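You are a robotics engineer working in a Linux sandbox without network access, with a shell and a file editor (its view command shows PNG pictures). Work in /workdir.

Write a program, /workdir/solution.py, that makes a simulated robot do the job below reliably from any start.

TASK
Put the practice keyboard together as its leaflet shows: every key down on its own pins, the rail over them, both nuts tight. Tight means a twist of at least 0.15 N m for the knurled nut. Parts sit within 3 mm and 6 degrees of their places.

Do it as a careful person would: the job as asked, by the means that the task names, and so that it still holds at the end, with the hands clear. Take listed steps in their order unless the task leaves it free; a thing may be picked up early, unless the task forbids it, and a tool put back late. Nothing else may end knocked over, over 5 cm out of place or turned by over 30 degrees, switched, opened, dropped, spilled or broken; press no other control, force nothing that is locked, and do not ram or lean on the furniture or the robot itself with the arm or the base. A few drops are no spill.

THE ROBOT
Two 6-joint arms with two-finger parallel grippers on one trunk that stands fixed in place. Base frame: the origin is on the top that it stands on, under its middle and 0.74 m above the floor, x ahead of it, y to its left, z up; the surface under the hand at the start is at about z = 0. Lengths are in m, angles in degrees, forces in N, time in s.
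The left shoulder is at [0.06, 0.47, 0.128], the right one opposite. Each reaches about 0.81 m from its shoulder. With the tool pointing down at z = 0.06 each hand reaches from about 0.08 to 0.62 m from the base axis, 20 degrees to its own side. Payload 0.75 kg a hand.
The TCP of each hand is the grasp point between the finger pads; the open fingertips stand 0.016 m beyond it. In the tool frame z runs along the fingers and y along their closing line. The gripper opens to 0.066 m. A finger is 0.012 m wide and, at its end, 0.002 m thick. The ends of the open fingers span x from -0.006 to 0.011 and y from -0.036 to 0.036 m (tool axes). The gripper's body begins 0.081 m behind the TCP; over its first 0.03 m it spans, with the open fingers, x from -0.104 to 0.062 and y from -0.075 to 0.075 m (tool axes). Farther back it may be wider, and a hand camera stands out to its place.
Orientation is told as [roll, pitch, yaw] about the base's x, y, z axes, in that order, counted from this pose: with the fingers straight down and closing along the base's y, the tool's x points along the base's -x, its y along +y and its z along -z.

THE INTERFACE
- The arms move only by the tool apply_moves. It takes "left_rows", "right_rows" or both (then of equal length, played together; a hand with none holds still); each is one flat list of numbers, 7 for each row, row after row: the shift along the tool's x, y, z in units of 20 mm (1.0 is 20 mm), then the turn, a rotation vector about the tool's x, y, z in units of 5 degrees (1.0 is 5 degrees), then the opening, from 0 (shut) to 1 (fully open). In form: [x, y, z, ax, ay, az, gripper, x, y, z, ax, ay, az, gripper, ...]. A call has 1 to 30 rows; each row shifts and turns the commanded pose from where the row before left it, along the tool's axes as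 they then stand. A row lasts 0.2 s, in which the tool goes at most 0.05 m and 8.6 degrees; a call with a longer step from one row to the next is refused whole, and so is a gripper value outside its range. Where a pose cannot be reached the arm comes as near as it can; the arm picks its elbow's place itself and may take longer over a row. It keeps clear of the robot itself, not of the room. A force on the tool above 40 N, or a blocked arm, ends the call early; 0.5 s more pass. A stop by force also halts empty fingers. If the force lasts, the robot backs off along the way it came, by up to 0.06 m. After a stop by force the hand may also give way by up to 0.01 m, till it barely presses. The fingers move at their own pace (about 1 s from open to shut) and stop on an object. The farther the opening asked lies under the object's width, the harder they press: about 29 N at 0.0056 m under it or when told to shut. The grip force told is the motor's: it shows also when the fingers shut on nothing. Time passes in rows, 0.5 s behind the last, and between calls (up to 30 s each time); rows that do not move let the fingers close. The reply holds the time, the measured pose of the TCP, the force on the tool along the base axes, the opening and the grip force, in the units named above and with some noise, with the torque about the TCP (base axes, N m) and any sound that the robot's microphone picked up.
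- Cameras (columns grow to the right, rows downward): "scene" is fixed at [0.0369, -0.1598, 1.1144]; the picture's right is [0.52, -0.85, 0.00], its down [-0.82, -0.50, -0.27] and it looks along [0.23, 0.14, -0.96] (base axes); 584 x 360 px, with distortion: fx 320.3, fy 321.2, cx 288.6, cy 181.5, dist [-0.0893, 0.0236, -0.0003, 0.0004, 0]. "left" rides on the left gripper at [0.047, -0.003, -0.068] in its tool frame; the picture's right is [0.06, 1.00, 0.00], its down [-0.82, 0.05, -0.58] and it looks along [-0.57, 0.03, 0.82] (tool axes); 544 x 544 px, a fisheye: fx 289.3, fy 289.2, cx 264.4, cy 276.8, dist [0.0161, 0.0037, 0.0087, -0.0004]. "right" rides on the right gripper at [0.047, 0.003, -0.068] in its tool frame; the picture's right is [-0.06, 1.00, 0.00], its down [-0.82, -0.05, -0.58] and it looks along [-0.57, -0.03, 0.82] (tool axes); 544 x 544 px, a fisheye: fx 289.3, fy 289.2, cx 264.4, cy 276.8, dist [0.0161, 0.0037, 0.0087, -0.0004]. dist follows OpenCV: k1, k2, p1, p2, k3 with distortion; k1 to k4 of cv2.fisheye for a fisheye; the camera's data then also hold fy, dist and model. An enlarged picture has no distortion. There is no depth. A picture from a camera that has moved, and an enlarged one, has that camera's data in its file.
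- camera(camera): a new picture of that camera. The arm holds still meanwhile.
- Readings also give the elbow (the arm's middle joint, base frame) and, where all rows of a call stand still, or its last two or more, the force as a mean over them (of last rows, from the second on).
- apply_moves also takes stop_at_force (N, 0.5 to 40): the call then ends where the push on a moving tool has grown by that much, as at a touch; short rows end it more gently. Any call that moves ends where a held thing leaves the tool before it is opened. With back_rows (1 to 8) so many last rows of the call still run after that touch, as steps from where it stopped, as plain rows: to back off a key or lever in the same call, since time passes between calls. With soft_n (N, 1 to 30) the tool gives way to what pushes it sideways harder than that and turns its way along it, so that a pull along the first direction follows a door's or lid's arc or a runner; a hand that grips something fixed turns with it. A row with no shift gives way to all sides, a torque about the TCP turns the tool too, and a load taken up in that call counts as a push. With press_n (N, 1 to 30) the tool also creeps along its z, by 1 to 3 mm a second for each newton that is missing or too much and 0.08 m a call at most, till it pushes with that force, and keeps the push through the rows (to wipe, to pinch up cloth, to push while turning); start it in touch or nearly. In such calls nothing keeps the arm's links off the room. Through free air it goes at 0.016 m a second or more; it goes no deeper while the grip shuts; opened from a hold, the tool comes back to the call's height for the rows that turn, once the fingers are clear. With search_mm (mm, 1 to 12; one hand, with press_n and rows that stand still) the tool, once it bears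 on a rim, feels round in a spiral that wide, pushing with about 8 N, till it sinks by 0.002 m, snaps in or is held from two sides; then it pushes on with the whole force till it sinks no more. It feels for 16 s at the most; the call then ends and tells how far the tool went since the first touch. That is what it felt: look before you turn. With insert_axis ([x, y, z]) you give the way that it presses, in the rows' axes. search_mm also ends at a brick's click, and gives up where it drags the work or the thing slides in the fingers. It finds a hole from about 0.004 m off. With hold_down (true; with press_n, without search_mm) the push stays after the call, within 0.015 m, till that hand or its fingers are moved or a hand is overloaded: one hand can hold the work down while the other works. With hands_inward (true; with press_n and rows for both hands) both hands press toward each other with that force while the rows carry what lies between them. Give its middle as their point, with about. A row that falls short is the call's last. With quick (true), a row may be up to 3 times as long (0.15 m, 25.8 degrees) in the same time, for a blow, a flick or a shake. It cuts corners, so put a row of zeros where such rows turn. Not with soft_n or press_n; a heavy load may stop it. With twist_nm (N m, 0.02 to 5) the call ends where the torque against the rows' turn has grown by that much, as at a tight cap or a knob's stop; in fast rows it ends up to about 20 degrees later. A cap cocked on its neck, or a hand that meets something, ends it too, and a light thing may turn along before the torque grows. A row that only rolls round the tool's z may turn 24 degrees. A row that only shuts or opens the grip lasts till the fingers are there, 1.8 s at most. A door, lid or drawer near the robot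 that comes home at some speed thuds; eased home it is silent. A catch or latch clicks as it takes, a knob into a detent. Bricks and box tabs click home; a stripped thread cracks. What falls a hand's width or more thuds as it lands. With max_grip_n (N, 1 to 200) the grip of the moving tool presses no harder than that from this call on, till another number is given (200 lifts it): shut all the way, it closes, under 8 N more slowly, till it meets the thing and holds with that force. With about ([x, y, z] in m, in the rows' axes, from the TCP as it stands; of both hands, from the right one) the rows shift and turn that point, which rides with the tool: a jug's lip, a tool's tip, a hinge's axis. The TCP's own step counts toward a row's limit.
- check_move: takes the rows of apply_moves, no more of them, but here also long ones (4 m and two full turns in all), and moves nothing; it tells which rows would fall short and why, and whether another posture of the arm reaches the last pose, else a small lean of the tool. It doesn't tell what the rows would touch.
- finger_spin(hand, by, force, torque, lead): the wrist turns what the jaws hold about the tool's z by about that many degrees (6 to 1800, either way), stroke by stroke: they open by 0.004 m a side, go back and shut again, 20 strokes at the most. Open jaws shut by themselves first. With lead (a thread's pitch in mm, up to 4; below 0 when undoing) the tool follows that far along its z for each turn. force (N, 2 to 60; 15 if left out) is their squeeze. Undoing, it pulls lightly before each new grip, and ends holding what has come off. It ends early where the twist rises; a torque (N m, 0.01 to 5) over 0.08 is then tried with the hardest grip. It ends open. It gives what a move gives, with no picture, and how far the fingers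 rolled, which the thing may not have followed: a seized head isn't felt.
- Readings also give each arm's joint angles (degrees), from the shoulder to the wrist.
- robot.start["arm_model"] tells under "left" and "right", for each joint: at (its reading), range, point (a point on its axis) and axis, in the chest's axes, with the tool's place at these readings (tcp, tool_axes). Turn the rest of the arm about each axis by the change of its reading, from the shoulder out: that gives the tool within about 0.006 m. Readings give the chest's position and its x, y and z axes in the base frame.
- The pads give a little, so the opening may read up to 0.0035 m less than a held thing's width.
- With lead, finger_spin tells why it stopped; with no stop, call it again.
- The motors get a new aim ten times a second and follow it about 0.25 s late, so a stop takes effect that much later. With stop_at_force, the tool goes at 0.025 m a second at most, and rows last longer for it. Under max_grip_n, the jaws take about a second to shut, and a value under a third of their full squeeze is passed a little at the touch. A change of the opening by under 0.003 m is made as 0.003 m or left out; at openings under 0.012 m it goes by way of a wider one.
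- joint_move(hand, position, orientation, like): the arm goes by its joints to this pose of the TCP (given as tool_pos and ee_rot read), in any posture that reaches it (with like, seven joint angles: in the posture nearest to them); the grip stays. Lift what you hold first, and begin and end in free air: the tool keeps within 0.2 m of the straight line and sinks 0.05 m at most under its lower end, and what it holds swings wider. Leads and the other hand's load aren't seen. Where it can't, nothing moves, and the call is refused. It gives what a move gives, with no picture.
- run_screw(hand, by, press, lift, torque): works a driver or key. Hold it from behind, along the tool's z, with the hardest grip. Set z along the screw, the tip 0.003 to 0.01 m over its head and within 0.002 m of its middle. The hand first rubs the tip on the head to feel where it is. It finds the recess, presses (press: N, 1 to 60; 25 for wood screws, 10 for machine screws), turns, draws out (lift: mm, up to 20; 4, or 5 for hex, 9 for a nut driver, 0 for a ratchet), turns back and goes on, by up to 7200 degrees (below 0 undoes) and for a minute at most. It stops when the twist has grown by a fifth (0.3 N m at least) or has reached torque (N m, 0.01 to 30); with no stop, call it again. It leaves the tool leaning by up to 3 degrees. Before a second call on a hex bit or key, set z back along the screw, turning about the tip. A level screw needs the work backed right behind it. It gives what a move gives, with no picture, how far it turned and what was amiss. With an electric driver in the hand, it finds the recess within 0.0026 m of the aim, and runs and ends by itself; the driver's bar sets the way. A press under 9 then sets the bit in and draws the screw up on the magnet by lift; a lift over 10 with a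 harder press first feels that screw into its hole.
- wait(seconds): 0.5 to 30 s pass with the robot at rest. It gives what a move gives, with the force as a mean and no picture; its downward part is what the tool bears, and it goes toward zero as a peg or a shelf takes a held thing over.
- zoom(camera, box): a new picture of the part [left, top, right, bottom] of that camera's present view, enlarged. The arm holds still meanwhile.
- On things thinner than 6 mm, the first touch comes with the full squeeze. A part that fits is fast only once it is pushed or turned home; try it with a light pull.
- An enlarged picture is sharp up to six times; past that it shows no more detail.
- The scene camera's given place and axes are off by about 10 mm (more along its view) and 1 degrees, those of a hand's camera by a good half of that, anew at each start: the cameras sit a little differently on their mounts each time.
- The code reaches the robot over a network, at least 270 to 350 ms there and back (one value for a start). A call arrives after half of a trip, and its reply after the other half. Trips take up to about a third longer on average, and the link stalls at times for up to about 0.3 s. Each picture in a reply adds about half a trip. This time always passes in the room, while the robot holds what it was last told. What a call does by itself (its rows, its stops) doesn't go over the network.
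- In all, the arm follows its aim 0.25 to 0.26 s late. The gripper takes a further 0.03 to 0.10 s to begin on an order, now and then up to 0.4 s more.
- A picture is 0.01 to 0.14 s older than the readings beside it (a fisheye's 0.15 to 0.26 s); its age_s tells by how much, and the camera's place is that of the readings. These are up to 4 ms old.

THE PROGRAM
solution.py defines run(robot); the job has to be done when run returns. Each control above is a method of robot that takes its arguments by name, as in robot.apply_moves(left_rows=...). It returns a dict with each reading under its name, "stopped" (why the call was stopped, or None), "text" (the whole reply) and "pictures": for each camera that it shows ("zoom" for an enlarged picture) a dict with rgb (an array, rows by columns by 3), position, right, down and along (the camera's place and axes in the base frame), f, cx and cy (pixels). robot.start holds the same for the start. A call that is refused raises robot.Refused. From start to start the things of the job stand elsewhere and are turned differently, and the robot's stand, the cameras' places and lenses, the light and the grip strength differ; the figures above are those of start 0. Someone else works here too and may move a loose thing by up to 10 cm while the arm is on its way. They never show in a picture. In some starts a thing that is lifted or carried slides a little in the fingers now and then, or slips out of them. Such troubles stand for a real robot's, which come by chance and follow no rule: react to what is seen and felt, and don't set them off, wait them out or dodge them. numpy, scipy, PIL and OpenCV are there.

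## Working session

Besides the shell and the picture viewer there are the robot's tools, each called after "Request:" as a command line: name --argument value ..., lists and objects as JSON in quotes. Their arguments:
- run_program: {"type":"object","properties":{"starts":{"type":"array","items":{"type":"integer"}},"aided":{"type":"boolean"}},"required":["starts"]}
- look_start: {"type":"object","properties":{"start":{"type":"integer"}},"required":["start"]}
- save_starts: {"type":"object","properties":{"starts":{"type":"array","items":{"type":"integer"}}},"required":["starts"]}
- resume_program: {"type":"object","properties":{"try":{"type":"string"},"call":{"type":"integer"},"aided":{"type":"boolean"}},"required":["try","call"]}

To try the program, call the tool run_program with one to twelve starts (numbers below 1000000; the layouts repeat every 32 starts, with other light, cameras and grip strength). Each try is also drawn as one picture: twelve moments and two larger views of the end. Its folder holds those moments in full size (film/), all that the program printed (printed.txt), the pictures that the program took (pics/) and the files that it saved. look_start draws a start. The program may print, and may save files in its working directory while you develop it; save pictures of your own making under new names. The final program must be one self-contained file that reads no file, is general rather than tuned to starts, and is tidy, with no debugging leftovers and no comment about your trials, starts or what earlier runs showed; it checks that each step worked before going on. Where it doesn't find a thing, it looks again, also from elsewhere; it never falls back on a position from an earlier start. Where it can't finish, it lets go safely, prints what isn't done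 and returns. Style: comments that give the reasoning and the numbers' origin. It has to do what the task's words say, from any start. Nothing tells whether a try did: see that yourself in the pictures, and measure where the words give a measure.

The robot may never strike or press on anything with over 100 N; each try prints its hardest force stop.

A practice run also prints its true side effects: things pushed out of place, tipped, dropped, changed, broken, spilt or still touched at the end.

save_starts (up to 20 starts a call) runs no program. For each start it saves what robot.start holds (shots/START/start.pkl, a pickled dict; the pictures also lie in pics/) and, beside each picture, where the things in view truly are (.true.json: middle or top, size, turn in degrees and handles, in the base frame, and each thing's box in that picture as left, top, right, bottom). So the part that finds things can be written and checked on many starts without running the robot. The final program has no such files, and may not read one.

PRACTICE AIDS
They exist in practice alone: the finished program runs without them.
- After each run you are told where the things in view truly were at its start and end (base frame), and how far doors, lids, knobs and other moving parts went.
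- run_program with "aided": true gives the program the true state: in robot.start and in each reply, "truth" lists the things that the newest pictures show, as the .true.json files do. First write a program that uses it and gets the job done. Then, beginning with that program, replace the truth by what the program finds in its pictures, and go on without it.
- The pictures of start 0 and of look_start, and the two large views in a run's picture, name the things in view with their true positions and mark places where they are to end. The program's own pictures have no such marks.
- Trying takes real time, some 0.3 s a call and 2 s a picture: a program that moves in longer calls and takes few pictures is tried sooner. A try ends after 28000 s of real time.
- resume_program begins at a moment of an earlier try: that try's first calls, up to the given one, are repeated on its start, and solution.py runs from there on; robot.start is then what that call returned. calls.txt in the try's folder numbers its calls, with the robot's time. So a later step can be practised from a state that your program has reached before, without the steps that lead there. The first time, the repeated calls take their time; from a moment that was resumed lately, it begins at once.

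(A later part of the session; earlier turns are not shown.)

```bash
cd /workdir; cat src/6_room.py src/7_plan.py
```

```text
# ---------------------------------------------------------------- where the hands may go

# The hand's outline in the tool's frame, measured in the other hand's pictures: the fingers' cross-sections as
# (z, x from, x to, thickness), then corners of the fingers' rail, the camera, the bracket behind, and the wrist.
FINGER = [(16, -6, 6, 2), (8, -6, 8, 5.5), (0, -8, 10, 9), (-10, -10, 14, 13), (-20, -13, 18, 17), (-30, -17, 21, 20),
          (-40, -22, 24, 22), (-55, -30, 30, 22)]
BODY = np.array([(x, y, z) for xs, half, zs in (((-25, 25), 76, (-75, -103)), ((62,), 22, (-66, -95)),
                                                ((-118, -60), 30, (-94, -140)), ((-40, 40), 40, (-225,)))
                 for x in xs for y in np.linspace(-half, half, 5) for z in zs])
CARD_LEAN, CARD_TOP = 0.3, 340.     # the leaflets lean back by 20 degrees; 0.3 leaves a reserve


def hand_points(opening):
    return np.r_[BODY, [(x, s * (opening / 2 + y), z) for z, *xs, thick in FINGER
                        for x in xs for y in (0, thick) for s in (-1, 1)]]


def reachable(arm, T):
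    """Within the joints' ranges, and with the elbow bent enough to leave room for lag and corrections."""
    q = arm.joints_for(T)
    return (q > [-125, -50, 30, -80, 15, -170]).all() and (q < [125, 66, 150, 80, 121, 170]).all()


def card_feet(image):
    """Points along the lower edges of the standing leaflets: long straight steps from table to a deep pale area."""
    pale = np.interp(tint(image)[..., :2].mean(2), (0.2, 0.45), (0, 1))

    def band(near, far):
        return np.mean([np.roll(pale, -k, 0) for k in range(int(near / CELL), int(far / CELL))], 0)

    # Drawings darken up to 60 % of a leaflet's face. Each cell of a run has to earn 0.35, so a run ends with its edge.
    far_side = (GRID[:, 0, 0] >= 400) & (GRID[:, 0, 0] <= 640)
    edge = (np.minimum(band(0, 10), 2.5 * band(30, 110)) - band(-10, 0) - 0.35)[far_side]
    edge[[0, -1]] = -1
    rows, columns = np.indices(edge.shape)
    lines = np.vstack([np.rint(rows + slope * (columns - columns.mean())).clip(0, len(edge) - 1).astype(np.int16)
                       for slope in np.arange(-0.1, 0.1, 0.005)])
    feet = np.zeros((0, 2))
    for _ in range(6):
        sums = np.cumsum(edge[lines, columns[0]], 1)
        gain = sums - np.minimum.accumulate(sums, 1)
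        line, last = np.unravel_index(gain.argmax(), gain.shape)
        if gain[line, last] > 20:
            run = np.linspace(sums[line, :last].argmin(), last, 70).astype(int)
            feet = np.r_[feet, GRID[far_side][lines[line, run], run]]
            edge[:, run[0]:last + 1] = -1
    return feet


def clearances(points, feet):
    """How far each point is from the leaflets, the robot's mast and the feet of its arms."""
    mast = np.hypot(points[:, 0], points[:, 1]) - np.where(points[:, 2] < 90, 50, 30)
    stands = np.hypot(points[:, 0] - SHOULDER['left'][0], abs(points[:, 1]) - SHOULDER['left'][1]) - 90
    ahead = feet[:, 0] + CARD_LEAN * points[:, 2:] - points[:, :1]
    cards = np.hypot(np.maximum(ahead, 0), points[:, 1:2] - feet[:, 1]).min(1, initial=np.inf)
    return np.min([mast, stands, np.where(points[:, 2] < CARD_TOP, cards, np.inf)], 0)


def clearance(points, feet):
    return clearances(points, feet).min()


def viewpoints(arm, target, feet, low, high, seed=0):
    """Up to 100 safe tool poses that look down on a point, with the camera between low and high of it."""
    random, poses = np.random.default_rng(seed), []
    for _ in range(3000):
        x, y, z = away = random.uniform(low, high)
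        T = tool_pose(target + away, np.arctan2(-y, -x) / RAD, -np.arctan2(np.hypot(x, y), z) / RAD)
        # Tipped by 10 degrees, the camera has the point well clear of the fingers.
        T = T @ turn('z', random.uniform(-180, 180)) @ turn('y', 10) @ shift(*-MOUNT[arm.side][:3, 3])
        if np.hypot(x, y) < 1.2 * z and reachable(arm, T) and reachable(arm, T @ shift(z=15)) and T[2, 3] > 140 and T[0, 3] > 100 \
                and clearance(moved(T, hand_points(WIDE)), feet) > 50:
            poses.append(T)
            if len(poses) == 100:
                break
    return poses


def bed_viewpoints(arm, bed, feet, count):
    """Tool poses that look at the bed and, taken together, tell the most about the arm's errors."""
    poses, jacobians = viewpoints(arm, bed[:3, 3], feet, (-220, -450, 190), (120, 450, 380)), []
    for q in map(arm.joints_for, poses):
        seen = inv(arm.true_camera(q, arm.errors)) @ bed
        J = np.array([gap(bed, arm.true_camera(q, arm.errors + e) @ seen) for e in np.diag(ERROR_SPREAD)]).T
        # A fit is good to about 0.5 mm and 0.2 degrees from 250 mm away, and worse from farther.
        noise = np.repeat([0.5, 0.2], 3) * (np.linalg.norm(seen[:3, 3]) / 250)**1.5
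        jacobians.append(np.c_[J, 50 * np.eye(6)[:, [0, 1, 5]]] / noise[:, None])
    information, chosen = np.eye(18), []
    for _ in range(min(count, len(poses))):
        best = np.argmax([np.linalg.slogdet(information + J.T @ J)[1] for J in jacobians])
        J = jacobians.pop(best)
        information += J.T @ J
        chosen.append(poses.pop(best))
    return sorted(chosen, key=lambda T: arm.joints_for(T)[5])


# ---------------------------------------------------------------- planning

CARRY = 125.        # the TCP's height on the way: a held part then passes about 35 above the studs
LAY_BY = 3.         # the cost of laying a part down on the way; a grasp that leans by 20 degrees costs 1
NUT_WIDTH = 23.5    # as the pads read it: they sink into the knurl
GAP = 7.            # room between each open finger and the part; the hand lands within 2 or 3 mm of its aim


class Part:
    def __init__(self, kind):
        self.kind, self.shape = kind, SHAPES[kind]
        self.pose = None        # None while it has to be looked for
        self.seat = None        # its pose in the bed's frame once it is in place
        self.fresh = False      # whether it has only just been found

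    def at_rest(self):
        """Its pose laid exactly on the table, unless it is too far from that to be lying there."""
        lie = self.shape.lie(roll_of(self.pose))
        T = self.pose @ inv(lie)
        return levelled(T) @ lie if T[2, 3] < 7 and T[2, 2] > np.cos(4 * RAD) else self.pose

    def spine(self):
        return moved(self.pose, self.shape.middle + np.linspace(-0.5, 0.5, 25)[:, None] * self.shape.size * [0, 1, 0])


class Grasp:
    """A way to hold a part. Only a fine one shows the camera enough, and leaves room, to fit the part to the bed."""

    def __init__(self, lie, tips, width, cost, yaw, pitch=0, roll=0, room=GAP):
        self.lie, self.y, self.width, self.opening = lie, tips[1], width, width + 2 * room
        self.pose = turn('y', -lie) @ tool_pose(tips, yaw, pitch, roll) @ shift(z=-TIP)
        self.fine = lie == cost == roll == 0 and abs(pitch) <= 20
        self.lean = np.hypot(pitch, roll)
        self.cost = cost + (pitch / 20)**2 + (roll / 10)**2 + 0.3 * (yaw < 0) + (GAP - room)
        self.outline = hand_points(self.opening)
        # Once lifted, a part turns flat against the pads.
        self.lifted = Grasp(lie, tips, width, cost, yaw, pitch) if roll else self


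def nut_grasps(lie):
    """A tipped nut gets a quarter turn about the line between the pads: taken leaning one way, set down the other.

    The hand can lean by 40 degrees toward its bracket and by 50 toward its camera before either meets the table.
    """
    x, z, yaws = {0: (0, 4, range(0, 360, 30)), 180: (0, -10, range(0, 360, 30)), 90: (9, -2, (0, 180))}[lie]
    found = [Grasp(lie, (x, 0, z), NUT_WIDTH, 12 * (lie > 0), yaw, pitch) for pitch in (0, -20, 20, -30, 30) for yaw in yaws]
    for yaw, (side, pitch) in product(yaws if lie == 180 else [0] * (lie == 90), ((0, 40), (180, -50))):
        # The fingertips end 2.5 mm past the nut's axis, and their lower corner stays 2 mm over the table.
        tips = moved(turn('z', yaw), (-2.5, 0, -7.5)) if lie == 180 else np.array([7, 0, -2.5])
        found.insert(0, grasp := Grasp(lie, tips, NUT_WIDTH, -(pitch / 20)**2, yaw + side, pitch))
        after = moved(turn('y', -90), (-2.5, 0, -7.5) if lie == 180 else tips)
        grasp.lifted = Grasp(lie - 90, after, NUT_WIDTH, 0, side, pitch - 90 * np.sign(pitch))
    return found


@lru_cache(None)
def grasps(kind, lie):
    """All grasps for a kind of part, from places along it given as (fingertips' x, y and z, width, cost)."""
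    if kind == 'nut':
        return nut_grasps(lie)
    width, height = {'rail': (22, 12), 'sharp': (11.5, 16)}.get(kind) or (TAIL_WIDTH[kind], 16)
    side = round(np.sin(lie * RAD))
    floor = {0: 0, 180: -height}.get(lie, -width / 2)
    if lie == 180:
        places = [(0, y, 1 - 0.6 * height, width, cost) for y, cost in ((15, 1), (60, 2), (35, 2), (88, 6))]
    elif lie:
        places = [(side * height / 2, y, 3.5 - width / 2, height, cost) for y, cost in ((30, 0), (10, 1), (60, 1), (88, 6))]
        places.append((side * 14, -48, -2, 28, 6) if kind == 'sharp' else (side * height / 2, -85, 3.5 - width / 2, IVORY, 6))
    elif kind == 'rail':
        places = [(0, y, 3.5, width, abs(y) / 40) for y in (0, -30, 30, -60, 60, -90, 90)]
    elif kind == 'sharp':
        places = [(0, -20, 19, 10, 0), (0, -48, 18, 10, 4), (0, 15, 7, width, 1), (0, 45, 7, width, 2), (0, 88, 6, width, 6)]
    else:
        # Beside the F and the high C there is no gap for a finger, so they are held higher up.
        places = [(0, -18, 10 if kind in ('green', 'pink') else 7, width, 0), (0, -48, 7, width, 2), (0, 20, 7, width, 1),
                  (0, 50, 7, width, 3), (0, 88, 6, width, 8)]
    if kind in NOTES and not side:
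        places.append((np.cos(lie * RAD) * (HEAD_X[kind] - PIN_X[kind]), -95, floor + 6, 22.4, 8))
    found = []
    for (x, y, z, across, cost), yaw, pitch, roll in product(places, (90, -90), (0, -10, 10, -20, 20, -30, 30, -40, 40),
                                                             (0, -12, 12, -24, 24)):
        # A leaning hand's lowest corner stays 2 mm over the table, and its higher finger must still get 3.5 mm of the side.
        tip, cant = abs(np.sin(pitch * RAD)), abs(np.sin(roll * RAD))
        if 2 + (across + GAP) * cant < (width if side else height) - 3.5:
            tips = x, y, max(z, floor + 2 + 6 * tip + (across / 2 + GAP) * cant)
            found += [Grasp(lie, tips, across, cost, yaw, pitch, roll, room)
                      for room in (GAP, GAP / 2)[:1 + (roll == 0 and pitch in (0, -20, 20))]]
    return sorted(found, key=lambda grasp: grasp.cost)


def raised(T):
    """The tool's pose lifted to where it, and what it holds, passes over everything but the leaflets."""
    return shift(z=max(0, CARRY - T[2, 3])) @ T


def ranked(options):
    return sorted((option for option in options if option[0] < np.inf), key=lambda option: option[0])


class Table:
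    """What stands where, and which moves that allows."""

    def __init__(self, arms, kinds):
        self.arms, self.parts = arms, [Part(kind) for kind in kinds]
        self.bed, self.feet = None, np.zeros((0, 2))

    def other(self, arm):
        return self.arms[arm is self.arms[0]]

    def loose(self):
        return [part for part in self.parts if part.pose is not None and part.seat is None]

    def scene(self, without=None):
        return [(BED, self.bed)] + [(part.shape, part.pose) for part in self.parts
                                    if part is not without and part.pose is not None]

    def room(self, points, without=None):
        """How far each point is from the nearest thing."""
        return np.min([shape.distance(moved(inv(T), points))
                       for shape, T in self.scene(without) + [(PIN_ROWS, self.bed)]], axis=0)

    def effort(self, arm, part, pose, grasp, on_bed=False):
        """The cost of having the hand on a part at that pose: tight room and a stretched arm count. inf: can't."""
        T = pose @ grasp.pose
        stretch = np.linalg.norm(moved(raised(T), [0, 0, -HAND]) - SHOULDER[arm.side])
        if stretch > 600 or not (reachable(arm, T) and reachable(arm, raised(T))):
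            return np.inf
        points = moved(T, grasp.outline)
        room = min(clearance(points, self.feet) - 10, points[:len(BODY), 2].min() - 5)
        if not on_bed:
            room = self.room(points[points[:, 2] < STUD_TOP + 10], part).min(initial=room)
        return np.inf if room < 1.5 or points[:, 2].min() < -2 else max(0, stretch - 570) / 15 + max(0, 7 - room)**2 / 8

    def on_pin(self, part):
        off = gap(self.bed @ shift(0, PIN_Y, KEY_SEAT), part.pose)
        return part.kind in KEYS and abs(off[[1, 5]]).max() < 4 and abs(off[0]) < 100 and -5 < off[2] < 18 and not roll_of(part.pose)

    def on_bed(self, part):
        return BED.distance(moved(inv(self.bed), part.spine() * [1, 1, 0])).min() < 2

    def covered(self, part):
        above = part.spine()[:, None] + [(0, 0, 14), (0, 0, 24), (0, 0, 34)]
        return any(other.shape.distance(moved(inv(other.pose), above)).min() < 2 for other in self.loose() if other is not part)

    def takes(self, part):
        """(cost, arm, grasp) for all ways to pick a part up, the cheapest first. None while another lies on it."""
        if self.covered(part):
            return []
        on_pins = self.on_pin(part)
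        return ranked((grasp.cost + self.effort(arm, part, part.pose, grasp, on_pins and grasp.fine), arm, grasp)
                      for arm in self.arms for grasp in grasps(part.kind, roll_of(part.pose)))

    def free_places(self, part):
        """(cost, pose) for places near the middle where a part could lie well clear of everything else."""
        x, y, yaw = np.random.default_rng(0).uniform((60, -330, 0), (520, 330, 360), (6000, 3)).T
        poses = np.array([flat(*place) for place in zip(x, y, yaw)])
        low, high = part.shape.bounds
        spine = np.array([((low[0] + high[0]) / 2, y, 5) for y in np.linspace(low[1], high[1], 12)])
        points = np.array([moved(T, spine) for T in poses])
        room = self.room(points, part).min(1) - (high[0] - low[0]) / 2
        return [(max(0, 22 - r) / 6, T) for T, P, r in zip(poses, points, room)
                if r > 10 and clearance(P, self.feet) > 25]

    def route(self, part, seats):
        """(cost, arm, grasp, seat, lay-by) for an upright part's next move.

        It goes to one of the seats, or else to a place on the table from where a better grasp can get it there.
        """
        def cheapest(options, pose, limit, lifted=False):
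            best = np.inf, None, None, None
            for cost, arm, grasp, *seat in options:
                if cost >= min(limit, best[0]):
                    break
                cost += self.effort(arm, part, pose, grasp.lifted if lifted else grasp, on_pins and pose is part.pose)
                if cost < min(limit, best[0]):
                    best = cost, arm, grasp, seat[0] if seat else None
            return best

        takes, on_pins = self.takes(part)[:60], self.on_pin(part)
        # A leaning hand has to swing round with a nut, where an upright one only rolls its wrist.
        swing = 0.25 * (part.kind == 'nut')
        puts = ranked((grasp.cost + swing * grasp.lean + self.effort(arm, part, self.bed @ seat, grasp, True), arm, grasp, seat)
                      for seat in seats for arm in self.arms for grasp in grasps(part.kind, 0) if grasp.fine)
        best = *cheapest(puts if takes else [], part.pose, np.inf), None
        if takes and puts and best[0] > LAY_BY:
            # Where one lay-by won't do, any place that a plain grasp reaches is a start.
            plain = [(3 * LAY_BY + puts[0][0], arm, grasp) for arm in self.arms for grasp in grasps(part.kind, 0)[:2]]
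            for cost, pose in self.free_places(part):
                cost += LAY_BY
                cost += min(cheapest(puts, pose, best[0] - cost - takes[0][0])[0],
                            cheapest(plain, pose, best[0] - cost - takes[0][0])[0] + abs(pose[1, 3]) / 100)
                if cost < best[0]:
                    first, arm, grasp, _ = cheapest(takes, pose, best[0] - cost, True)
                    if arm:
                        best = first + cost, arm, grasp, None, pose
        return best

    def meeting(self, giver, part, grasp):
        """A pose in the air, and the other hand's grasp, to take over a tipped part by its neighbouring faces.

        The hands lean 45 degrees each toward their own sides, which keeps their bodies apart; the fingers
        cross, so they stay 45 mm from each other along the part.
        """
        lie = 90 if grasp.lie == 180 else 0
        between = {90: 45, 180: 135, 270: 315}[grasp.lie]
        for second in grasps(part.kind, lie):
            if grasp.lean <= 20 and second.lean == 0 and abs(second.y - grasp.y) >= 45:
                for yaw in (90, -90):
                    pose = flat(280, 0, yaw, CARRY + 15) @ turn('y', between)
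                    if (pose @ grasp.pose)[1, 2] * SIGN[giver.side] < 0 and reachable(giver, pose @ grasp.pose) \
                            and reachable(self.other(giver), pose @ second.pose):
                        return pose, second
        return None

    def stroke(self, arm, stud, pose):
        """The longest clockwise run of tool poses about a stud that starts from this pose at some yaw."""
        best, run = [], []
        for yaw in range(720, 0, -7):
            T = turn('z', yaw) @ pose
            U = shift(*stud) @ T
            free = (reachable(arm, U) and reachable(arm, shift(z=25) @ U) and abs(arm.joints_for(U)[5]) < 160
                    and clearance(moved(U, hand_points(WIDE)), self.feet) > 10)
            run = run + [T] if free else []
            best = max(best, run, key=len)
        return best
```

```bash
cd /workdir; sed -n 1,360p src/8_job.py
```

```text
# ---------------------------------------------------------------- looking

# The survey's lanes, as distances from the middle. The second set lies between the first.
LANES = (560, 330, 100), (660, 445, 215, 40)


class Lookout(Table):
    """Moves the hands about and keeps what is known of the table up to date."""

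    def travel(self, arm, T, load=np.zeros((0, 3))):
        """Up, across and down to T. Where the straight way passes a leaflet or the mast, it bends round them."""
        def inward(U):
            return shift(np.clip(U[0, 3], 240, 300) - U[0, 3]) @ U

        def room(path):
            return min(clearance(moved(arm.true_tool(q, arm.errors), outline), self.feet) for q in path)

        if arm.adrift:
            arm.lift(max(10, CARRY - arm.tool[2, 3]))
        outline = np.r_[hand_points(arm.opening), load]
        start, end = raised(arm.tool), raised(T)
        ways = []
        for stops in ([], [inward(end)], [inward(start)], [inward(start), inward(end)]):
            path = [arm.q]
            for U in [start, *stops, end]:
                if reachable(arm, U):
                    path += arm.line(path[-1], U)
            ways.append((min(room(path), 30) - 2 * len(stops), path[1:]))
        arm.go(T, 20, max(ways, key=lambda way: way[0])[1])

    def park(self, arm):
        """Ahead of its own shoulder a hand is out of the other's way."""
        T = tool_pose((280, 470 * SIGN[arm.side], 200))
        if np.linalg.norm(T[:3, 3] - arm.tool[:3, 3]) > 30:
            self.travel(arm, T)

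    def survey(self, lanes):
        """Pictures of the whole table. The scene camera is too coarse for the parts, and the arms are in its way."""
        views = []
        for arm in self.arms:
            self.park(self.other(arm))
            arm.opening = WIDE
            for i, y in enumerate(lanes):
                for x, pitch in ((200, 30), (290, 10), (390, -15))[::(-1)**i]:
                    T = tool_pose((x, SIGN[arm.side] * y, 230), 0, pitch)
                    if reachable(arm, T) and clearance(moved(T, hand_points(WIDE)), self.feet) > 20:
                        self.travel(arm, T)
                        views.append(arm.look())
        return views

    def prepare(self):
        """Finds the bed, calibrates both arms on it, and finds the parts."""
        for lanes in LANES:
            views = self.survey(lanes)
            self.feet = card_feet(mosaic(views, 0))
            found = matches(mosaic(views, 15), BED)
            if found and found[0][0] > 0.5:
                break
        else:
            raise Trouble('the key bed is not to be seen')
        self.bed, close_ups, sightings = found[0][1], [], []
        for arm in self.arms[::-1]:
            self.park(self.other(arm))
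            for T in bed_viewpoints(arm, self.bed, self.feet, 9):
                self.travel(arm, T)
                close_ups.append(view := arm.look())
                # Until a few sightings have told an arm's errors, the bed may show centimetres from where it should.
                rough = sum(seen[0].arm is arm for seen in sightings) < 3 and matches(mosaic([view], 15), BED)
                guess = rough[0][1] if rough and rough[0][0] > 0.6 else self.bed
                T, quality, information, _ = fit([view], BED, guess, (20, 20, 20, 5, 5, 5), (), (20, 10, 5, 2.5, 1.2))
                if quality > 0.35:
                    sightings.append((view, inv(view.pose) @ T, information))
                    self.bed = calibrate(sightings, self.bed)
        # With the errors known, each picture is fitted again from a close guess.
        for _ in range(2):
            fits = [(view, *fit([view.renewed()], BED, self.bed, (4, 4, 4, 1, 1, 1), (), (4, 2, 1.2))) for view in close_ups]
            sightings = [(view, inv(view.pose) @ T, H) for view, T, quality, H, _ in fits if quality > 0.35]
            if any(sum(seen[0].arm is arm for seen in sightings) < 4 for arm in self.arms):
                raise Trouble('too few good pictures of the bed to calibrate the arms')
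            self.bed = calibrate(sightings, self.bed)
        print('cal', len(sightings), np.std([gap(self.bed, v.renewed().pose @ seen) for v, seen, H in sightings], 0), self.bed[:2, 3], yaw_of(self.bed))  # DBG
        views = [view.renewed() for view in views]
        self.search(views)
        image = mosaic(views, 0)
        erase(image, self.scene())      # a key before a pale background would pass for a leaflet's foot
        self.feet = card_feet(image)

    def missing(self, kinds=SHAPES):
        return [part for part in self.parts if part.kind in kinds and part.pose is None]

    def claim(self, kind, T, fresh=False):
        """Gives a missing part of this kind that pose, unless something known is there. True if it did."""
        for part in self.missing([kind]):
            if min(shape.distance(moved(inv(U) @ T, part.shape.middle)) for shape, U in self.scene()) > 3:
                part.pose, part.fresh = T, fresh
                part.pose = part.at_rest()
                print('  found', kind, T[:3, 3], round(yaw_of(T)), roll_of(T), 'tilt %.0f' % np.degrees(np.arccos(T[2, 2].clip(-1, 1))), err(part))  # DBG
                return True
        return False

    def search(self, views):
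        """Looks for the missing parts among what stands upright on the table."""
        image = mosaic(views, 14)
        for family in (NOTES, ['sharp'], ['rail'], ['nut']):
            kinds = [part.kind for part in self.missing(family)]
            if not kinds:
                continue
            scene, found = self.scene(), []
            erase(image, scene)
            shape = SHAPES[kinds[0]] if len(set(kinds)) == 1 else ANY_WHITE
            guesses = matches(image, shape, len(kinds) + 4, 360 if family == ['nut'] else 4)
            if family[0] in KEYS:   # a key's two ends look much alike in a mosaic
                guesses += [(match, end_for_end(shape, T)) for match, T in guesses]
            for match, T in guesses:
                near = best_views(views, shape, T, 2)
                T, quality, *_ = fit(near, shape, T, (6, 8, 1.5, 0.5, 0.5, 3), scene, (10, 5, 2.5, 1.2))
                for kind in set(kinds) if quality > 0.2 else ():
                    U, quality, *_ = fit(near[:1], SHAPES[kind], T, (3, 3, 1.5, 0.5, 0.5, 1.5), scene, (6, 2.5, 1.2))
                    # Another kit with look-alikes lies at the table's end, so what is nearer the bed is likelier.
                    score = quality + match - np.linalg.norm((U - self.bed)[:2, 3]) / 1000
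                    if quality > (0.8 if kind == 'nut' else 0.4):
                        found.append((-score - (dot_likeness(near, kind, U) if kind in NOTES else 0), kind, U))
            for _, kind, T in ranked(found):
                self.claim(kind, levelled(T))

    def candidates(self, views, kind, place, reach):
        """(cost, kind, pose) for the ways in which a part that has fallen or been moved may lie near a place."""
        def allowed(points):
            return (np.linalg.norm((points - place)[:, :2], axis=1) < reach) & (clearances(points, self.feet) > 5)

        shape, scene, guesses = SHAPES[kind], self.scene(), []
        for axis in axes(views, scene, shape, allowed, 3 + reach // 100 * (kind == 'nut')):
            turns = product((0, 180), range(0, 360, 30))
            if kind == 'nut':
                axis, turns = shift(*axis[:3, 3]), [(0, 0), (0, 180), *product(range(0, 360, 30), [90])]
            for yaw, roll in turns:
                # The axis runs through the stick, or through the bright top of a nut.
                T = axis @ turn('z', yaw) @ shift(z=-6 * (kind == 'nut')) @ turn('y', roll) @ shift(0, -shape.middle[1], -8)
                guesses.append((T, False))
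                if roll % 90 == 0 and axis[2, 3] < 24:
                    guesses.append((levelled(T @ turn('y', -roll)) @ shape.lie(roll), True))
        for T, lying in guesses:
            near = best_views(views, shape, T, 3)
            spread = (6, 8, 2, 0.5, 0.5, 3) if lying else (6, 8, 6, 3, 10, 3)
            T, quality, _, count = fit(near, shape, T, spread, scene, (10, 5, 2.5, 1.2))
            dot = dot_likeness(near, kind, T) if kind in NOTES else 0.7
            # The more edge points a pose accounts for the better; a quarter of them are found by chance.
            worth = (quality - 0.25) * count
            if quality > 0.45 and worth > 100:
                yield -worth * (1 + 0.15 * lying) * (0.5 + dot), kind, T

    def hunt(self, views, place, reach):
        """Looks for the missing parts however they lie. The surest is taken first, as it may hide the others."""
        while any(self.claim(kind, T, True) for _, kind, T in ranked(
                found for kind in {part.kind for part in self.missing()} for found in self.candidates(views, kind, place, reach))):
            pass

    def review(self, place, attempt, earlier=()):
        """Looks at a place from three sides. Parts that aren't where they were are hunted for. Returns the views."""
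        arm = min(self.arms, key=lambda arm: np.linalg.norm(place - SHOULDER[arm.side]))
        self.park(self.other(arm))
        arm.opening = WIDE
        poses = viewpoints(arm, place * [1, 1, 0], self.feet, (-220, -180, 200), (120, 180, 300), attempt)
        views, doubtful = [], []
        for _ in range(3 if poses else 0):
            self.travel(arm, max(poses, key=lambda T: min((np.linalg.norm((T - view.tool)[:3, 3]) for view in views),
                                                          default=-np.linalg.norm(T[:2, 3] - place[:2]))))
            views.append(arm.look())
        if views and np.linalg.norm((self.bed[:3, 3] - place)[:2]) < 200:
            self.sight_bed(best_views(views, BED, self.bed, 1)[0])
        for part in self.loose() if views else ():
            if np.linalg.norm((part.spine() - place)[:, :2], axis=1).min() < 150:
                T, quality, *_ = fit(best_views(views, part.shape, part.pose, 2), part.shape, part.pose,
                                     (3, 3, 2, 1, 1, 1.5), self.scene(part), (6, 2.5, 1.2))
                print('  review', part.kind, '%.2f' % quality, gap(part.pose, T))  # DBG
                part.pose = T if quality > 0.55 else None
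                if 0.35 < quality <= 0.55:
                    doubtful.append((part.kind, T))
        self.hunt([*earlier, *views], place, 250)
        for kind, T in doubtful:
            self.claim(kind, T)
        return views

    def sight(self, view, part, across, along, least):
        """Corrects a part's pose, given how far it may be off. Returns the share of its edges that show."""
        guess = part.at_rest()
        tilt = (3, 1.5, 4) if guess is part.pose else (1, 0.4, 0.4)
        T, quality, *_ = fit([view], part.shape, guess, (across, along, *tilt, across / 2),
                             self.scene(part), np.geomspace(1.5 * across, 1.2, 4))
        print('  sight', view.n, '%.2f' % quality, gap(part.pose, T), '%.2f' % dot_likeness([view], part.kind, T) if part.kind in NOTES else '')  # DBG
        view.log['fits'].append((part.kind, T))  # DBG
        if quality < least or part.kind in NOTES and dot_likeness([view], part.kind, T) < 0.1:
            part.pose = None
            raise Trouble('it is not where it was')
        part.pose = T
        return quality

    def sight_bed(self, view, guess=None):
        """The pose of the bed, with all that is in place on it, as this picture shows it.

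        Close to the hand that is truer than any pose kept from elsewhere, as the arm's errors are in both alike.
        """
        shape = Group([(BED, np.eye(4))] + [(part.shape, part.seat) for part in self.parts if part.seat is not None])
        others = [(part.shape, part.pose) for part in self.loose()]

        def attempt(guess, spread, reaches=(4, 2, 1.2)):
            return fit([view], shape, guess, [spread, spread, *min(spread, 2.5) * np.array([0.6, 0.12, 0.12]), spread / 4],
                       others, reaches)[:2]

        fits = [attempt(self.bed, 2.5) if guess is None else attempt(guess, 0.8)]
        # The bed is loose. Where it fits poorly, it may have slid, or have been moved.
        if fits[0][1] < 0.45:
            fits.append(attempt(self.bed, 12, (16, 8, 4, 2, 1.2)))
        if max(quality for _, quality in fits) < 0.3:
            fits += [attempt(T, 12, (16, 8, 4, 2, 1.2)) for _, T in matches(mosaic([view], 25), shape)]
        T, quality = max(fits, key=lambda found: found[1] + 0.05 * (found is fits[0]))
        print('  bed', view.n, ['%.2f' % q for _, q in fits], gap(self.bed, T))  # DBG
        view.log['fits'].append(('bed', T))  # DBG
        if quality < 0.22:
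            raise Trouble('the bed is not to be made out')
        self.bed = levelled(T)
        for part in self.parts:
            if part.seat is not None:
                part.pose = self.bed @ part.seat
        return T


# ---------------------------------------------------------------- handling

class Hold:
    """A hand and the part that it deals with. pose is the part's in the tool's frame, while the fingers have it."""

    def __init__(self, table, arm, part, grasp):
        self.table, self.arm, self.part, self.grasp = table, arm, part, grasp
        self.pose = self.bed = self.aim = None

    def close(self):
        """Grips the part where the hand stands, and checks the width between the pads."""
        arm, part, grasp = self.arm, self.part, self.grasp
        x, y, z = (inv(arm.tool) @ part.pose @ grasp.pose)[:3, 3]
        print('  down %.1f %.1f %.1f' % (x, y, z))  # DBG
        if max(abs(x), abs(y), abs(z)) > 4.5:
            raise Trouble('the hand did not get to it')
        arm.grip(0)
        print('  width %.1f' % arm.width, grasp.width)  # DBG
        # The pads give, so the opening reads up to 3.5 mm less than the width.
        if not -3.6 < arm.width - grasp.width < 1.8:
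            part.pose = None
            raise Trouble(f'the fingers closed to {arm.width:.0f} mm')
        self.pose = shift(x, 0, z) @ inv(grasp.lifted.pose)

    def pick(self):
        table, arm, part, grasp = self.table, self.arm, self.part, self.grasp
        table.park(table.other(arm))
        arm.opening = WIDE

        def approach(height):
            """The hand comes down within the slit between its fingers."""
            T = part.pose @ grasp.pose
            return shift(*height * ([0, 0, 1] - T[2, 1] * T[:3, 1])) @ T

        # Only its ends tell where the rail is along its length, and only from here do both of them show.
        both_ends = part.kind == 'rail' and reachable(arm, raised(approach(75) @ shift(40)))
        table.travel(arm, raised(approach(75) @ shift(40)) if both_ends else approach(75))
        # Two parallel edges give any key about 0.45 where another one lies, and a round knob passes for 0.8 of a nut.
        least = 0.3 if part.fresh else {'nut': 0.8, 'rail': 0.35}.get(part.kind, 0.52)
        quality = table.sight(arm.look(), part, *(4, 4) if part.fresh else (8, 8), least)
        arm.opening, part.fresh = grasp.opening, False
        arm.go(approach(24), 20)
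        table.sight(arm.look(), part, 3, 0.5 if both_ends else 3, quality * (0.4 if part.kind == 'rail' else 0.65))
        arm.settle(approach(20), 1.5 if part.kind == 'nut' or grasp.opening < grasp.width + 2 * GAP else 3)
        arm.go(approach(0), 7)
        self.close()
        arm.lift(45)
        self.look()

    def look(self):
        """Finds the part's pose in the hand, where it may have slid along the pads or pivoted between them."""
        part, view = self.part, self.arm.look()
        if self.arm.width < 5:
            raise Trouble('it slipped out')
        spread = {'nut': (1.5, 1.5, 1.5, 0.2, 0.2, 0.1), 'rail': (1, 0.3, 0.7, 3, 0.5, 0.5)}.get(part.kind, (1, 3, 2, 3, 0.5, 0.5))
        fits = []
        for pivots in ((0,), (-10, 10), (-20, 20, -32, 32)):
            fits += [fit([view], part.shape, view.tool @ shift(z=TIP / 2) @ turn('y', pivot) @ shift(z=-TIP / 2) @ self.pose,
                         spread, self.table.scene(part), (6, 2.5, 1.2)) for pivot in pivots]
            T, quality, *_ = max(fits, key=lambda found: found[1] + 0.04 if found is fits[0] else found[1] * (found[1] > 0.5))
            if quality > (0.85 if len(fits) == 1 else 0.5):
                break
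        print('  held', view.n, '%.2f' % quality, len(fits), gap(view.tool @ self.pose, T))  # DBG
        view.log['fits'].append((part.kind, T))  # DBG
        part.pose = T if quality > 0.25 else view.tool @ self.pose
        self.pose = inv(view.tool) @ part.pose
        return view

    def carry(self, pose):
        self.table.travel(self.arm, pose @ inv(self.pose), moved(self.pose, self.part.shape.points[::10]))

    def release(self, room):
        self.part.pose, self.pose = self.arm.tool @ self.pose, None
        self.arm.grip(self.grasp.width + 2 * room)
        self.arm.lift(50)

    def lay_down(self, pose=None):
        """Lays the part down, at the best free place unless one is given."""
        table, arm, part, grasp = self.table, self.arm, self.part, self.grasp.lifted
        if pose is None:
            lie = part.shape.lie(grasp.lie)
            places = ranked((cost + np.linalg.norm((T - table.bed)[:2, 3]) / 100 + table.effort(arm, part, T @ lie, grasp), T @ lie)
                            for cost, T in table.free_places(part))
            if not places:
                raise Trouble('there is no room to lay it down')
            # It has to be easy to take up again, too.
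            pose = min(places[:150], key=lambda place: place[0] + min(
                table.effort(hand, part, place[1], again) for hand in table.arms for again in grasps(part.kind, grasp.lie)[:2]))[1]
        self.carry(shift(z=25) @ pose)
        self.look()
        arm.go(pose @ inv(self.pose), 7)
        self.release(5)
        part.pose = part.at_rest()

    def hand_over(self, pose, second):
        """Has the other hand take the part in the air with a second grasp, and go on with it."""
        table, part, giver, taker = self.table, self.part, self.arm, self.table.other(self.arm)
        self.carry(pose)
        self.look()
        taker.opening = second.width + 4 * GAP
        table.travel(taker, part.pose @ second.pose @ shift(z=-70))
        for back, spread in ((30, 6), (0, 2)):
            view = taker.look()
            T, quality, *_ = fit([view], part.shape, part.pose, (spread, spread, 2, 1, 1, 1),
                                table.scene(part) + [(fingers(giver.width), giver.tool)], (8, 3, 1.2))
            print('  taker', view.n, '%.2f' % quality, gap(part.pose, T))  # DBG
            view.log['fits'].append((part.kind, T))  # DBG
            # Against the light it may hardly show. The giver's reckoning is then good to 5 mm, which will do.
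            if quality > 0.4:
                part.pose = T
            taker.go(part.pose @ second.pose @ shift(z=-back), 10)
        taken = Hold(table, taker, part, second)
        try:
            taken.close()
        except Trouble:
            taker.grip(second.width + 4 * GAP)
            taker.go(taker.tool @ shift(z=-70))
            raise
        self.arm, self.grasp, self.pose = taker, second, taken.pose
        giver.grip(giver.width + 4 * GAP)
        giver.go(giver.tool @ shift(z=-70), 15)
        table.park(giver)
        self.look()

    def above(self, height, x=0., y=0.):
        """The tool's pose that has the part so high over its aim on the bed."""
        return self.bed @ shift(x, y, height) @ self.aim @ inv(self.pose)

    def place(self):
        return (inv(self.bed) @ self.arm.tool @ self.pose)[:3, 3] - self.aim[:3, 3]
```

```bash
cd /workdir; sed -n 361,700p src/8_job.py
```

```text
    def fit_on(self, seat):
        """Lowers the part over its pins or studs, steering by pictures that show both it and the bed."""
        table, arm, part, above = self.table, self.arm, self.part, self.above
        key, nut = part.kind in KEYS, part.kind == 'nut'
        entry = (PIN_TOP if key else STUD_TOP) - seat[2, 3]
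        # Below the first height, and within that tilt, the part is surely on. It is let go at the second height.
        # The F and the high C slide down the last stretch by themselves, as the fingers don't fit beside them.
        deep, tilt, lowest = {'rail': (11, 3, 0), 'nut': (10.5, 15, 5), 'green': (15, 3, 9),
                              'pink': (15, 3, 9)}.get(part.kind, (15, 3, 1))
        # A sharp's front pin is kept out of the way, by tipping its front up, until the balance pin is in.
        self.bed, self.aim = table.bed, seat @ turn('x', 2 * (part.kind == 'sharp'))
        # From a little in front, the part hides less of the bed.
        overview = shift(*-25 * self.bed[:3, 1]) @ raised(above(0))
        self.carry((overview if reachable(arm, overview) else raised(above(0))) @ self.pose)
        self.bed, binds = table.sight_bed(self.look()), False
        for attempt in range(6):
            if not reachable(arm, above(0)) or abs(gap(self.grasp.pose, inv(self.pose))[4]) > (5 if nut else 15):
                raise Trouble('it has turned too far in the fingers')
            if not binds:
                arm.go(above(entry + 7), 15, arm.line(arm.q, raised(above(0))) * (attempt == 0))
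                self.bed = table.sight_bed(self.look(), self.bed)
                arm.settle(above(entry + 6))
                print('  settled', self.place(), tr(arm, part))  # DBG
                if not nut:
                    arm.go(above(max(lowest, entry - (12 if key else 6))), 4, free=False)
            if binds or part.kind == 'rail':
                self.rub(entry, deep - 2, 2 if key else 7)
            if nut and self.peck(entry, 0.3 + 0.08 * attempt):
                # A first turn makes the thread take before the fingers let go.
                stud = moved(self.bed, seat[:3, 3])
                with suppress(Trouble):
                    arm.trace([shift(*stud) @ T for T in table.stroke(arm, stud, self.grasp.pose)] or [arm.tool])
            self.bed = table.sight_bed(self.look(), self.bed)
            off = gap(self.bed @ self.aim, part.pose)
            print('  off', off, arm.reply[arm.side + '_force'], tr(arm, part))  # DBG
            level = (self.bed @ self.aim)[:3, 2] @ part.pose[:3, 2] > np.cos(tilt * RAD)
            if level and off[2] < deep and np.hypot(*off[:2]) < 6:
                break
            binds = key and level and off[2] < entry - 2 and not binds
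            print('  RETRY', binds)  # DBG
            if not binds:
                arm.lift(entry + 10 - self.place()[2], 5)
        else:
            raise Trouble('it does not go on')
        if not nut:
            arm.go(above(lowest, *(0, 0) if key else self.place()[:2]), 4, free=False)
        self.release(3 if key else 6)

    def rub(self, entry, deep, most):
        """Presses the part lightly on the pins or studs and moves it in widening circles until it is so deep."""
        arm, centre, level, circles = self.arm, np.zeros(2), entry, 0
        while circles < most and (place := self.place())[2] > deep:
            if place[2] < level - 2.5:
                centre, level, circles = place[:2], place[2], 0
                arm.go(self.above(max(level - 7, 0), *centre), 3, free=False)
            else:
                # Holes are 0.8 mm wider than the studs all round, so that much between circles can't miss them.
                angles = 2 * np.pi * (circles + np.arange(1, 13) / 12)
                points = centre + (1.2 + 0.8 * angles / (2 * np.pi))[:, None] * np.c_[np.cos(angles), np.sin(angles)]
                height = max(min(place[2], entry) - 5, 0)
                arm.follow([arm.joints_for(self.above(height, *point)) for point in points], free=False)
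                circles += 1
            print('   rub', circles, self.place(), self.arm.reply[self.arm.side + '_force'])  # DBG

    def peck(self, entry, spacing):
        """Dabs a nut on the stud at points along a spiral. True once it has sunk in.

        Its hole takes the stud only within 0.5 mm, which is finer than the arm can aim, and rubbing would drag the bed.
        The shoulder, being about level with the stud, does the up and down alone, so the other joints don't slip.
        """
        arm, shoulder = self.arm, np.eye(6)[1]
        rise = shoulder / (arm.true_tool(arm.q + shoulder, arm.errors) - arm.tool)[2, 3]
        for n in range(16):
            # Steps of the golden angle spread the points evenly.
            aim, (*place, height) = spacing * np.sqrt(n) * np.array([np.cos(2.4 * n), np.sin(2.4 * n)]), self.place()
            touch = arm.q + arm.joints_for(self.above(entry, *aim)) - arm.joints_for(self.above(entry, *place))
            # Asked to go 6 mm deeper than it can, the arm presses with some 12 N.
            arm.follow([touch + (entry - height + h) * rise for h in (4, 4, 1, -2, -4, -6)], free=False)
            print('   peck', n, aim, self.place(), arm.reply[arm.side + '_force'][2])  # DBG
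            if self.place()[2] < entry - 2.5:
                arm.follow([arm.q + (entry - self.place()[2] + h) * rise for h in (-7, -9, -11)], free=False)
                print('  pushed', n, self.place(), round(yaw_of(inv(self.bed) @ arm.tool)), arm.side)  # DBG
                if self.place()[2] < entry - 4.5:
                    return True
        return False

    def prod(self, seat, beyond):
        """A key on its balance pin may ride on its front pin. Shut fingertips push its front a little beyond its place."""
        arm, kind, seat = self.arm, self.part.kind, self.table.bed @ seat
        x, y, top, half = (0, -48, EBONY, 5) if kind == 'sharp' else (HEAD_X[kind] - PIN_X[kind], -90, IVORY, 11.2)
        side = np.sign(moved(inv(seat) @ self.part.pose, [0, y, 0])[0])

        def beside(room, height=0):
            # Where they meet the key's edge, the shut fingers are 9 mm thick.
            tips = np.array([x + side * (half + 4.5 + room), y, top - 1 + height])
            return seat @ shift(*tips - moved(self.grasp.pose, [0, 0, TIP])) @ self.grasp.pose

        arm.opening = 0
        arm.go(beside(7, 25))
        arm.settle(beside(7, 20), 2)
        arm.go(beside(7), 7)
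        arm.go(beside(-beyond), 1.5, free=False)
        print('  PROD', side, (inv(seat) @ arm.tool - inv(seat) @ beside(0))[:3, 3], arm.reply[arm.side + '_force'])  # DBG
        arm.go(beside(5, 25), 7)
        arm.opening = self.grasp.opening
        arm.go(seat @ shift(z=50) @ self.grasp.pose)


# ---------------------------------------------------------------- the job

# The leaflet's order, each step with the poses in the bed's frame that will do.
STEPS = ([(note, [shift(PIN_X[note], PIN_Y, KEY_SEAT)]) for note in NOTES]
         + [('sharp', [shift(x, PIN_Y, KEY_SEAT)]) for x in SHARP_X]
         + [('rail', [flat(0, STUD_Y, yaw, POST_TOP) for yaw in (90, -90)])]
         + [('nut', [flat(x, STUD_Y, yaw, POST_TOP + 12) for yaw in range(0, 360, 30)]) for x in (-STUD_X, STUD_X)])
TIGHT = 0.28        # N m as read: the 0.15 asked for, and up to 0.13 that is only the joints' friction


class Job(Lookout):

    def __init__(self, robot):
        super().__init__([Arm(robot, side) for side in SIGN], [kind for kind, _ in STEPS])
        self.hold = None        # the move under way
        self.troubles = 0

    def install(self, kind, seats):
        """Gets a part of this kind to one of the seats, and a nut tight."""
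        limit = self.troubles + 7
        for _ in range(16):
            try:
                if self.hold:
                    self.recover()
                if self.advance(kind, seats):
                    return
            except (Trouble, self.arms[0].robot.Refused) as trouble:
                print(f'{kind}: {trouble}')
                self.troubles += 1
                if self.troubles == limit:
                    break
        raise Trouble('too many tries')

    def advance(self, kind, seats):
        """Makes the next move toward a step. True if the step is done."""
        def candidates():
            return [part for part in self.loose() if part.kind == kind]

        if not candidates():
            self.search(views := self.survey(LANES[(self.troubles + 1) % 2]))
            self.hunt(views, np.array([200, 0, 0]), 750)
        if not candidates():
            raise Trouble('it is not to be found')
        for part in candidates():
            seat = min(seats, key=lambda seat: abs(gap(self.bed @ seat, part.pose)[5]))
            if self.sits(part, self.bed @ seat):
                if kind == 'nut':
                    self.tighten(part, seat)
                part.seat, part.pose = seat, self.bed @ seat
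                return True
        # What has fallen on the bed is in the way, so it comes first.
        parts = [part for part in self.loose() if self.on_bed(part)] or candidates()
        routes = ranked((*self.route(part, seats), part) for part in parts if part.kind == kind and roll_of(part.pose) == 0)
        if not routes:
            self.set_free(parts[0])
            return False
        _, arm, grasp, seat, lay_by, part = routes[0]
        print(part.kind, arm.side, gs(grasp), 'goal' if lay_by is None else (lay_by[:2, 3], round(yaw_of(lay_by))), 't', arm.reply['t'])  # DBG
        self.hold = Hold(self, arm, part, grasp)
        self.hold.pick()
        if seat is None:
            self.hold.lay_down(lay_by)
        else:
            if kind == 'nut':
                # A nut fits any way round, so the hand comes as it should stand for its first turn.
                stud = moved(self.bed, seat[:3, 3])
                for T in self.stroke(arm, stud, grasp.pose)[:1]:
                    seat = inv(self.bed) @ shift(*stud) @ T @ inv(grasp.pose)
            self.hold.fit_on(seat)
            pushes = [0.5, 2, 3.5]
            while not self.check(arm, part, seat):
                if not (pushes and self.on_pin(part)):
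                    raise Trouble('it does not sit right')
                self.hold.prod(seat, pushes.pop(0))
        self.hold = None
        return False

    def sits(self, part, pose):
        """Height tells best: what is off its pins or studs lies higher. A nut that is only started stands 8 higher."""
        off = gap(pose, part.pose)
        if part.kind == 'nut':
            return np.hypot(*off[:2]) < 4.5 and abs(off[2] - 3) < 8
        front = moved(inv(pose) @ part.pose, [0, -80, 0])[2] if part.kind in NOTES else 0
        return abs(off[:3]).max() < 4.5 and max(off[2], front) < 3 and abs(off[3:]).max() < 2.5

    def check(self, arm, part, seat):
        """Sees where a part that was let go has come to rest on the bed. True if it sits."""
        view = arm.look()
        part.pose = self.bed @ seat @ shift(z=5 * (part.kind == 'nut'))
        bed = self.sight_bed(view)
        guess = bed @ inv(self.bed) @ part.pose
        T, quality, *_ = fit([view], part.shape, guess, (1.5, 1, 2, 2, 1, 1), self.scene(part), (4, 2, 1.2))
        view.log['fits'].append((part.kind, T))  # DBG
        print('  SEATED', view.n, '%.2f' % quality, gap(bed @ seat, T), tr(arm, part))  # DBG
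        part.pose = self.bed @ inv(bed) @ T
        if quality < 0.35:
            raise Trouble('it does not show in its place')
        return self.sits(part, self.bed @ seat)

    def set_free(self, part):
        """Lays a part at a free place, a quarter turn nearer to upright. If it can't be taken, a neighbour goes first."""
        apart = ranked((other.shape.distance(moved(inv(other.pose), part.spine())).min(), other) for other in self.loose())
        options = ((other, self.takes(other)) for other in [part] + [other for room, other in apart if room < 35 and other is not part])
        chosen, takes = next((option for option in options if option[1]), (None, None))
        if chosen is None:
            part.pose = None
            raise Trouble('no hand gets to it')
        meetings = ((arm, grasp, self.meeting(arm, chosen, grasp)) for _, arm, grasp in takes if grasp.lie and chosen.kind != 'nut')
        arm, grasp, meeting = next((found for found in meetings if found[2]), (*takes[0][1:], None))
        print('FREE', chosen.kind, arm.side, grasp.lie, gs(grasp), grasp.opening - grasp.width, meeting is not None)  # DBG
        self.hold = Hold(self, arm, chosen, grasp)
        self.hold.pick()
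        if meeting:
            self.hold.hand_over(*meeting)
        self.hold.lay_down()
        self.hold = None
        if grasp.lie:
            # Which end and which face is which may have been mistaken while it lay tipped.
            place, chosen.pose = moved(chosen.pose, chosen.shape.middle), None
            self.review(place, self.troubles)

    def let_go(self):
        """Lays down what the hand still has, and takes the hand out of the way."""
        arm, part = self.hold.arm, self.hold.part
        arm.play([arm.command])
        if self.hold.pose is not None and arm.width > 5:
            self.park(self.other(arm))
            self.hold.lay_down()
        else:
            if self.hold.pose is not None:
                part.pose = self.hold.pose = None
            arm.grip(min(WIDE, max(arm.opening, arm.width + 8)))
            arm.lift(max(10, CARRY - arm.tool[2, 3]))

    def recover(self):
        """Frees the hand, and looks at where the part is or was lost. If it isn't there, it may be on the bed."""
        part = self.hold.part
        self.let_go()
        place = self.hold.arm.tool[:3, 3] if part.pose is None else moved(part.pose, part.shape.middle)
        self.hold = None
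        views = self.review(place, self.troubles)
        if part.pose is None:
            self.review(self.bed[:3, 3], self.troubles + 100, views)

    def tighten(self, part, seat):
        """Screws a nut down, stroke by stroke, until it stands a twist of more than is asked for."""
        def over(T, height=0):
            return shift(*moved(self.bed, seat[:3, 3] + (0, 0, height))) @ T

        # The fingertips stay 6 mm above the rail, where they have the nut both at its highest and at its lowest.
        leaning = [(pitch, tool_pose((0, 0, 6), 0, pitch) @ shift(z=-TIP)) for pitch in (0, -10, 10, -20, 20, -30, 30)]
        _, arm, turns = max(((len(turns) / (10 + abs(pitch)), arm, turns) for arm in self.arms for pitch, pose in leaning
                             if len(turns := self.stroke(arm, over(np.eye(4))[:3, 3], pose)) > 3),
                            key=lambda way: way[0], default=(0, None, None))
        if arm is None:
            raise Trouble('no hand can turn it')
        print('tighten', arm.side, len(turns), turns[0][2, 2], 't', arm.reply['t'])  # DBG
        self.hold = Hold(self, arm, part, None)
        self.park(self.other(arm))
        arm.opening = opening = NUT_WIDTH + 2 * GAP
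        self.travel(arm, over(turns[0], 25))
        resists, misses = False, 0
        # The thread has six turns; twice that, and some more grips for the tightening, must do.
        for _ in range(4400 // (7 * len(turns)) + 8):
            self.sight_bed(arm.look())
            arm.settle(over(turns[0]), 1.5)
            if (high := (arm.tool - over(turns[0]))[2, 3]) > 1.5:
                arm.trace([over(turns[0], height) for height in (high, high / 2, 0)])
            arm.grip(0)
            print('   grip %.1f' % arm.width, gap(over(turns[0]), arm.tool)[:3], tr(arm, part))  # DBG
            twist = 0
            try:
                if arm.width < 20:
                    misses += 1
                elif resists:
                    twist = self.twist(arm)
                    resists = twist > 0.12
                else:
                    arm.trace([over(T) for T in turns], twist_nm=0.12)
            except Trouble:
                resists = True
            print('   stroke', arm.reply['t'], 'q6 %.0f' % arm.q[5], arm.reply['stopped'], arm.reply[arm.side + '_ft_torque'], gap(over(np.eye(4)), shift(*moved(arm.tool, [0, 0, TIP])))[:3], tr(arm, part))  # DBG
            arm.grip(opening)
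            if twist > TIGHT:
                arm.lift(50)
                self.check(arm, part, seat)
                self.hold = None
                return
            if misses == 3:
                break
            if arm.adrift:
                arm.lift(25)
            now = np.argmin([np.linalg.norm(gap(over(T), arm.tool)[3:]) for T in turns])
            arm.trace([over(T) for T in turns[now::-3] + turns[:1]])
        raise Trouble('it does not come tight')

    def twist(self, arm):
        """Rolls the wrist on in small steps. Returns the twist that the nut stood at two of them, in N m."""
        readings, start = [0.], arm.tool[:3, 3]
        for _ in range(12):
            arm.play([arm.command + [0, 0, 0, 0, 0, 2]])
            readings.append(-np.dot(arm.reply[arm.side + '_ft_torque'], arm.tool[:3, 2]))
            # Past 0.35 N m the pads begin to roll off the nut.
            if sorted(readings)[-2] > 0.35 or np.linalg.norm(arm.tool[:3, 3] - start) > 3:
                break
        print('   twist', np.array(readings))  # DBG
        return sorted(readings)[-2]


def run(robot):
    job, done = Job(robot), 0
    try:
        job.prepare()
        for kind, seats in STEPS:
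            job.install(kind, seats)
            done += 1
        print('The keyboard is together and both nuts are tight.')
    except (Trouble, robot.Refused) as trouble:
        print(f'Stopped: {trouble}. Not done:', ', '.join(kind for kind, _ in STEPS[done:]))
    for _ in range(3):
        try:
            if job.hold:
                job.let_go()
                job.hold = None
            for arm in job.arms:
                job.park(arm)
            return
        except (Trouble, robot.Refused) as trouble:
            print(f'While taking the hands away: {trouble}')
```

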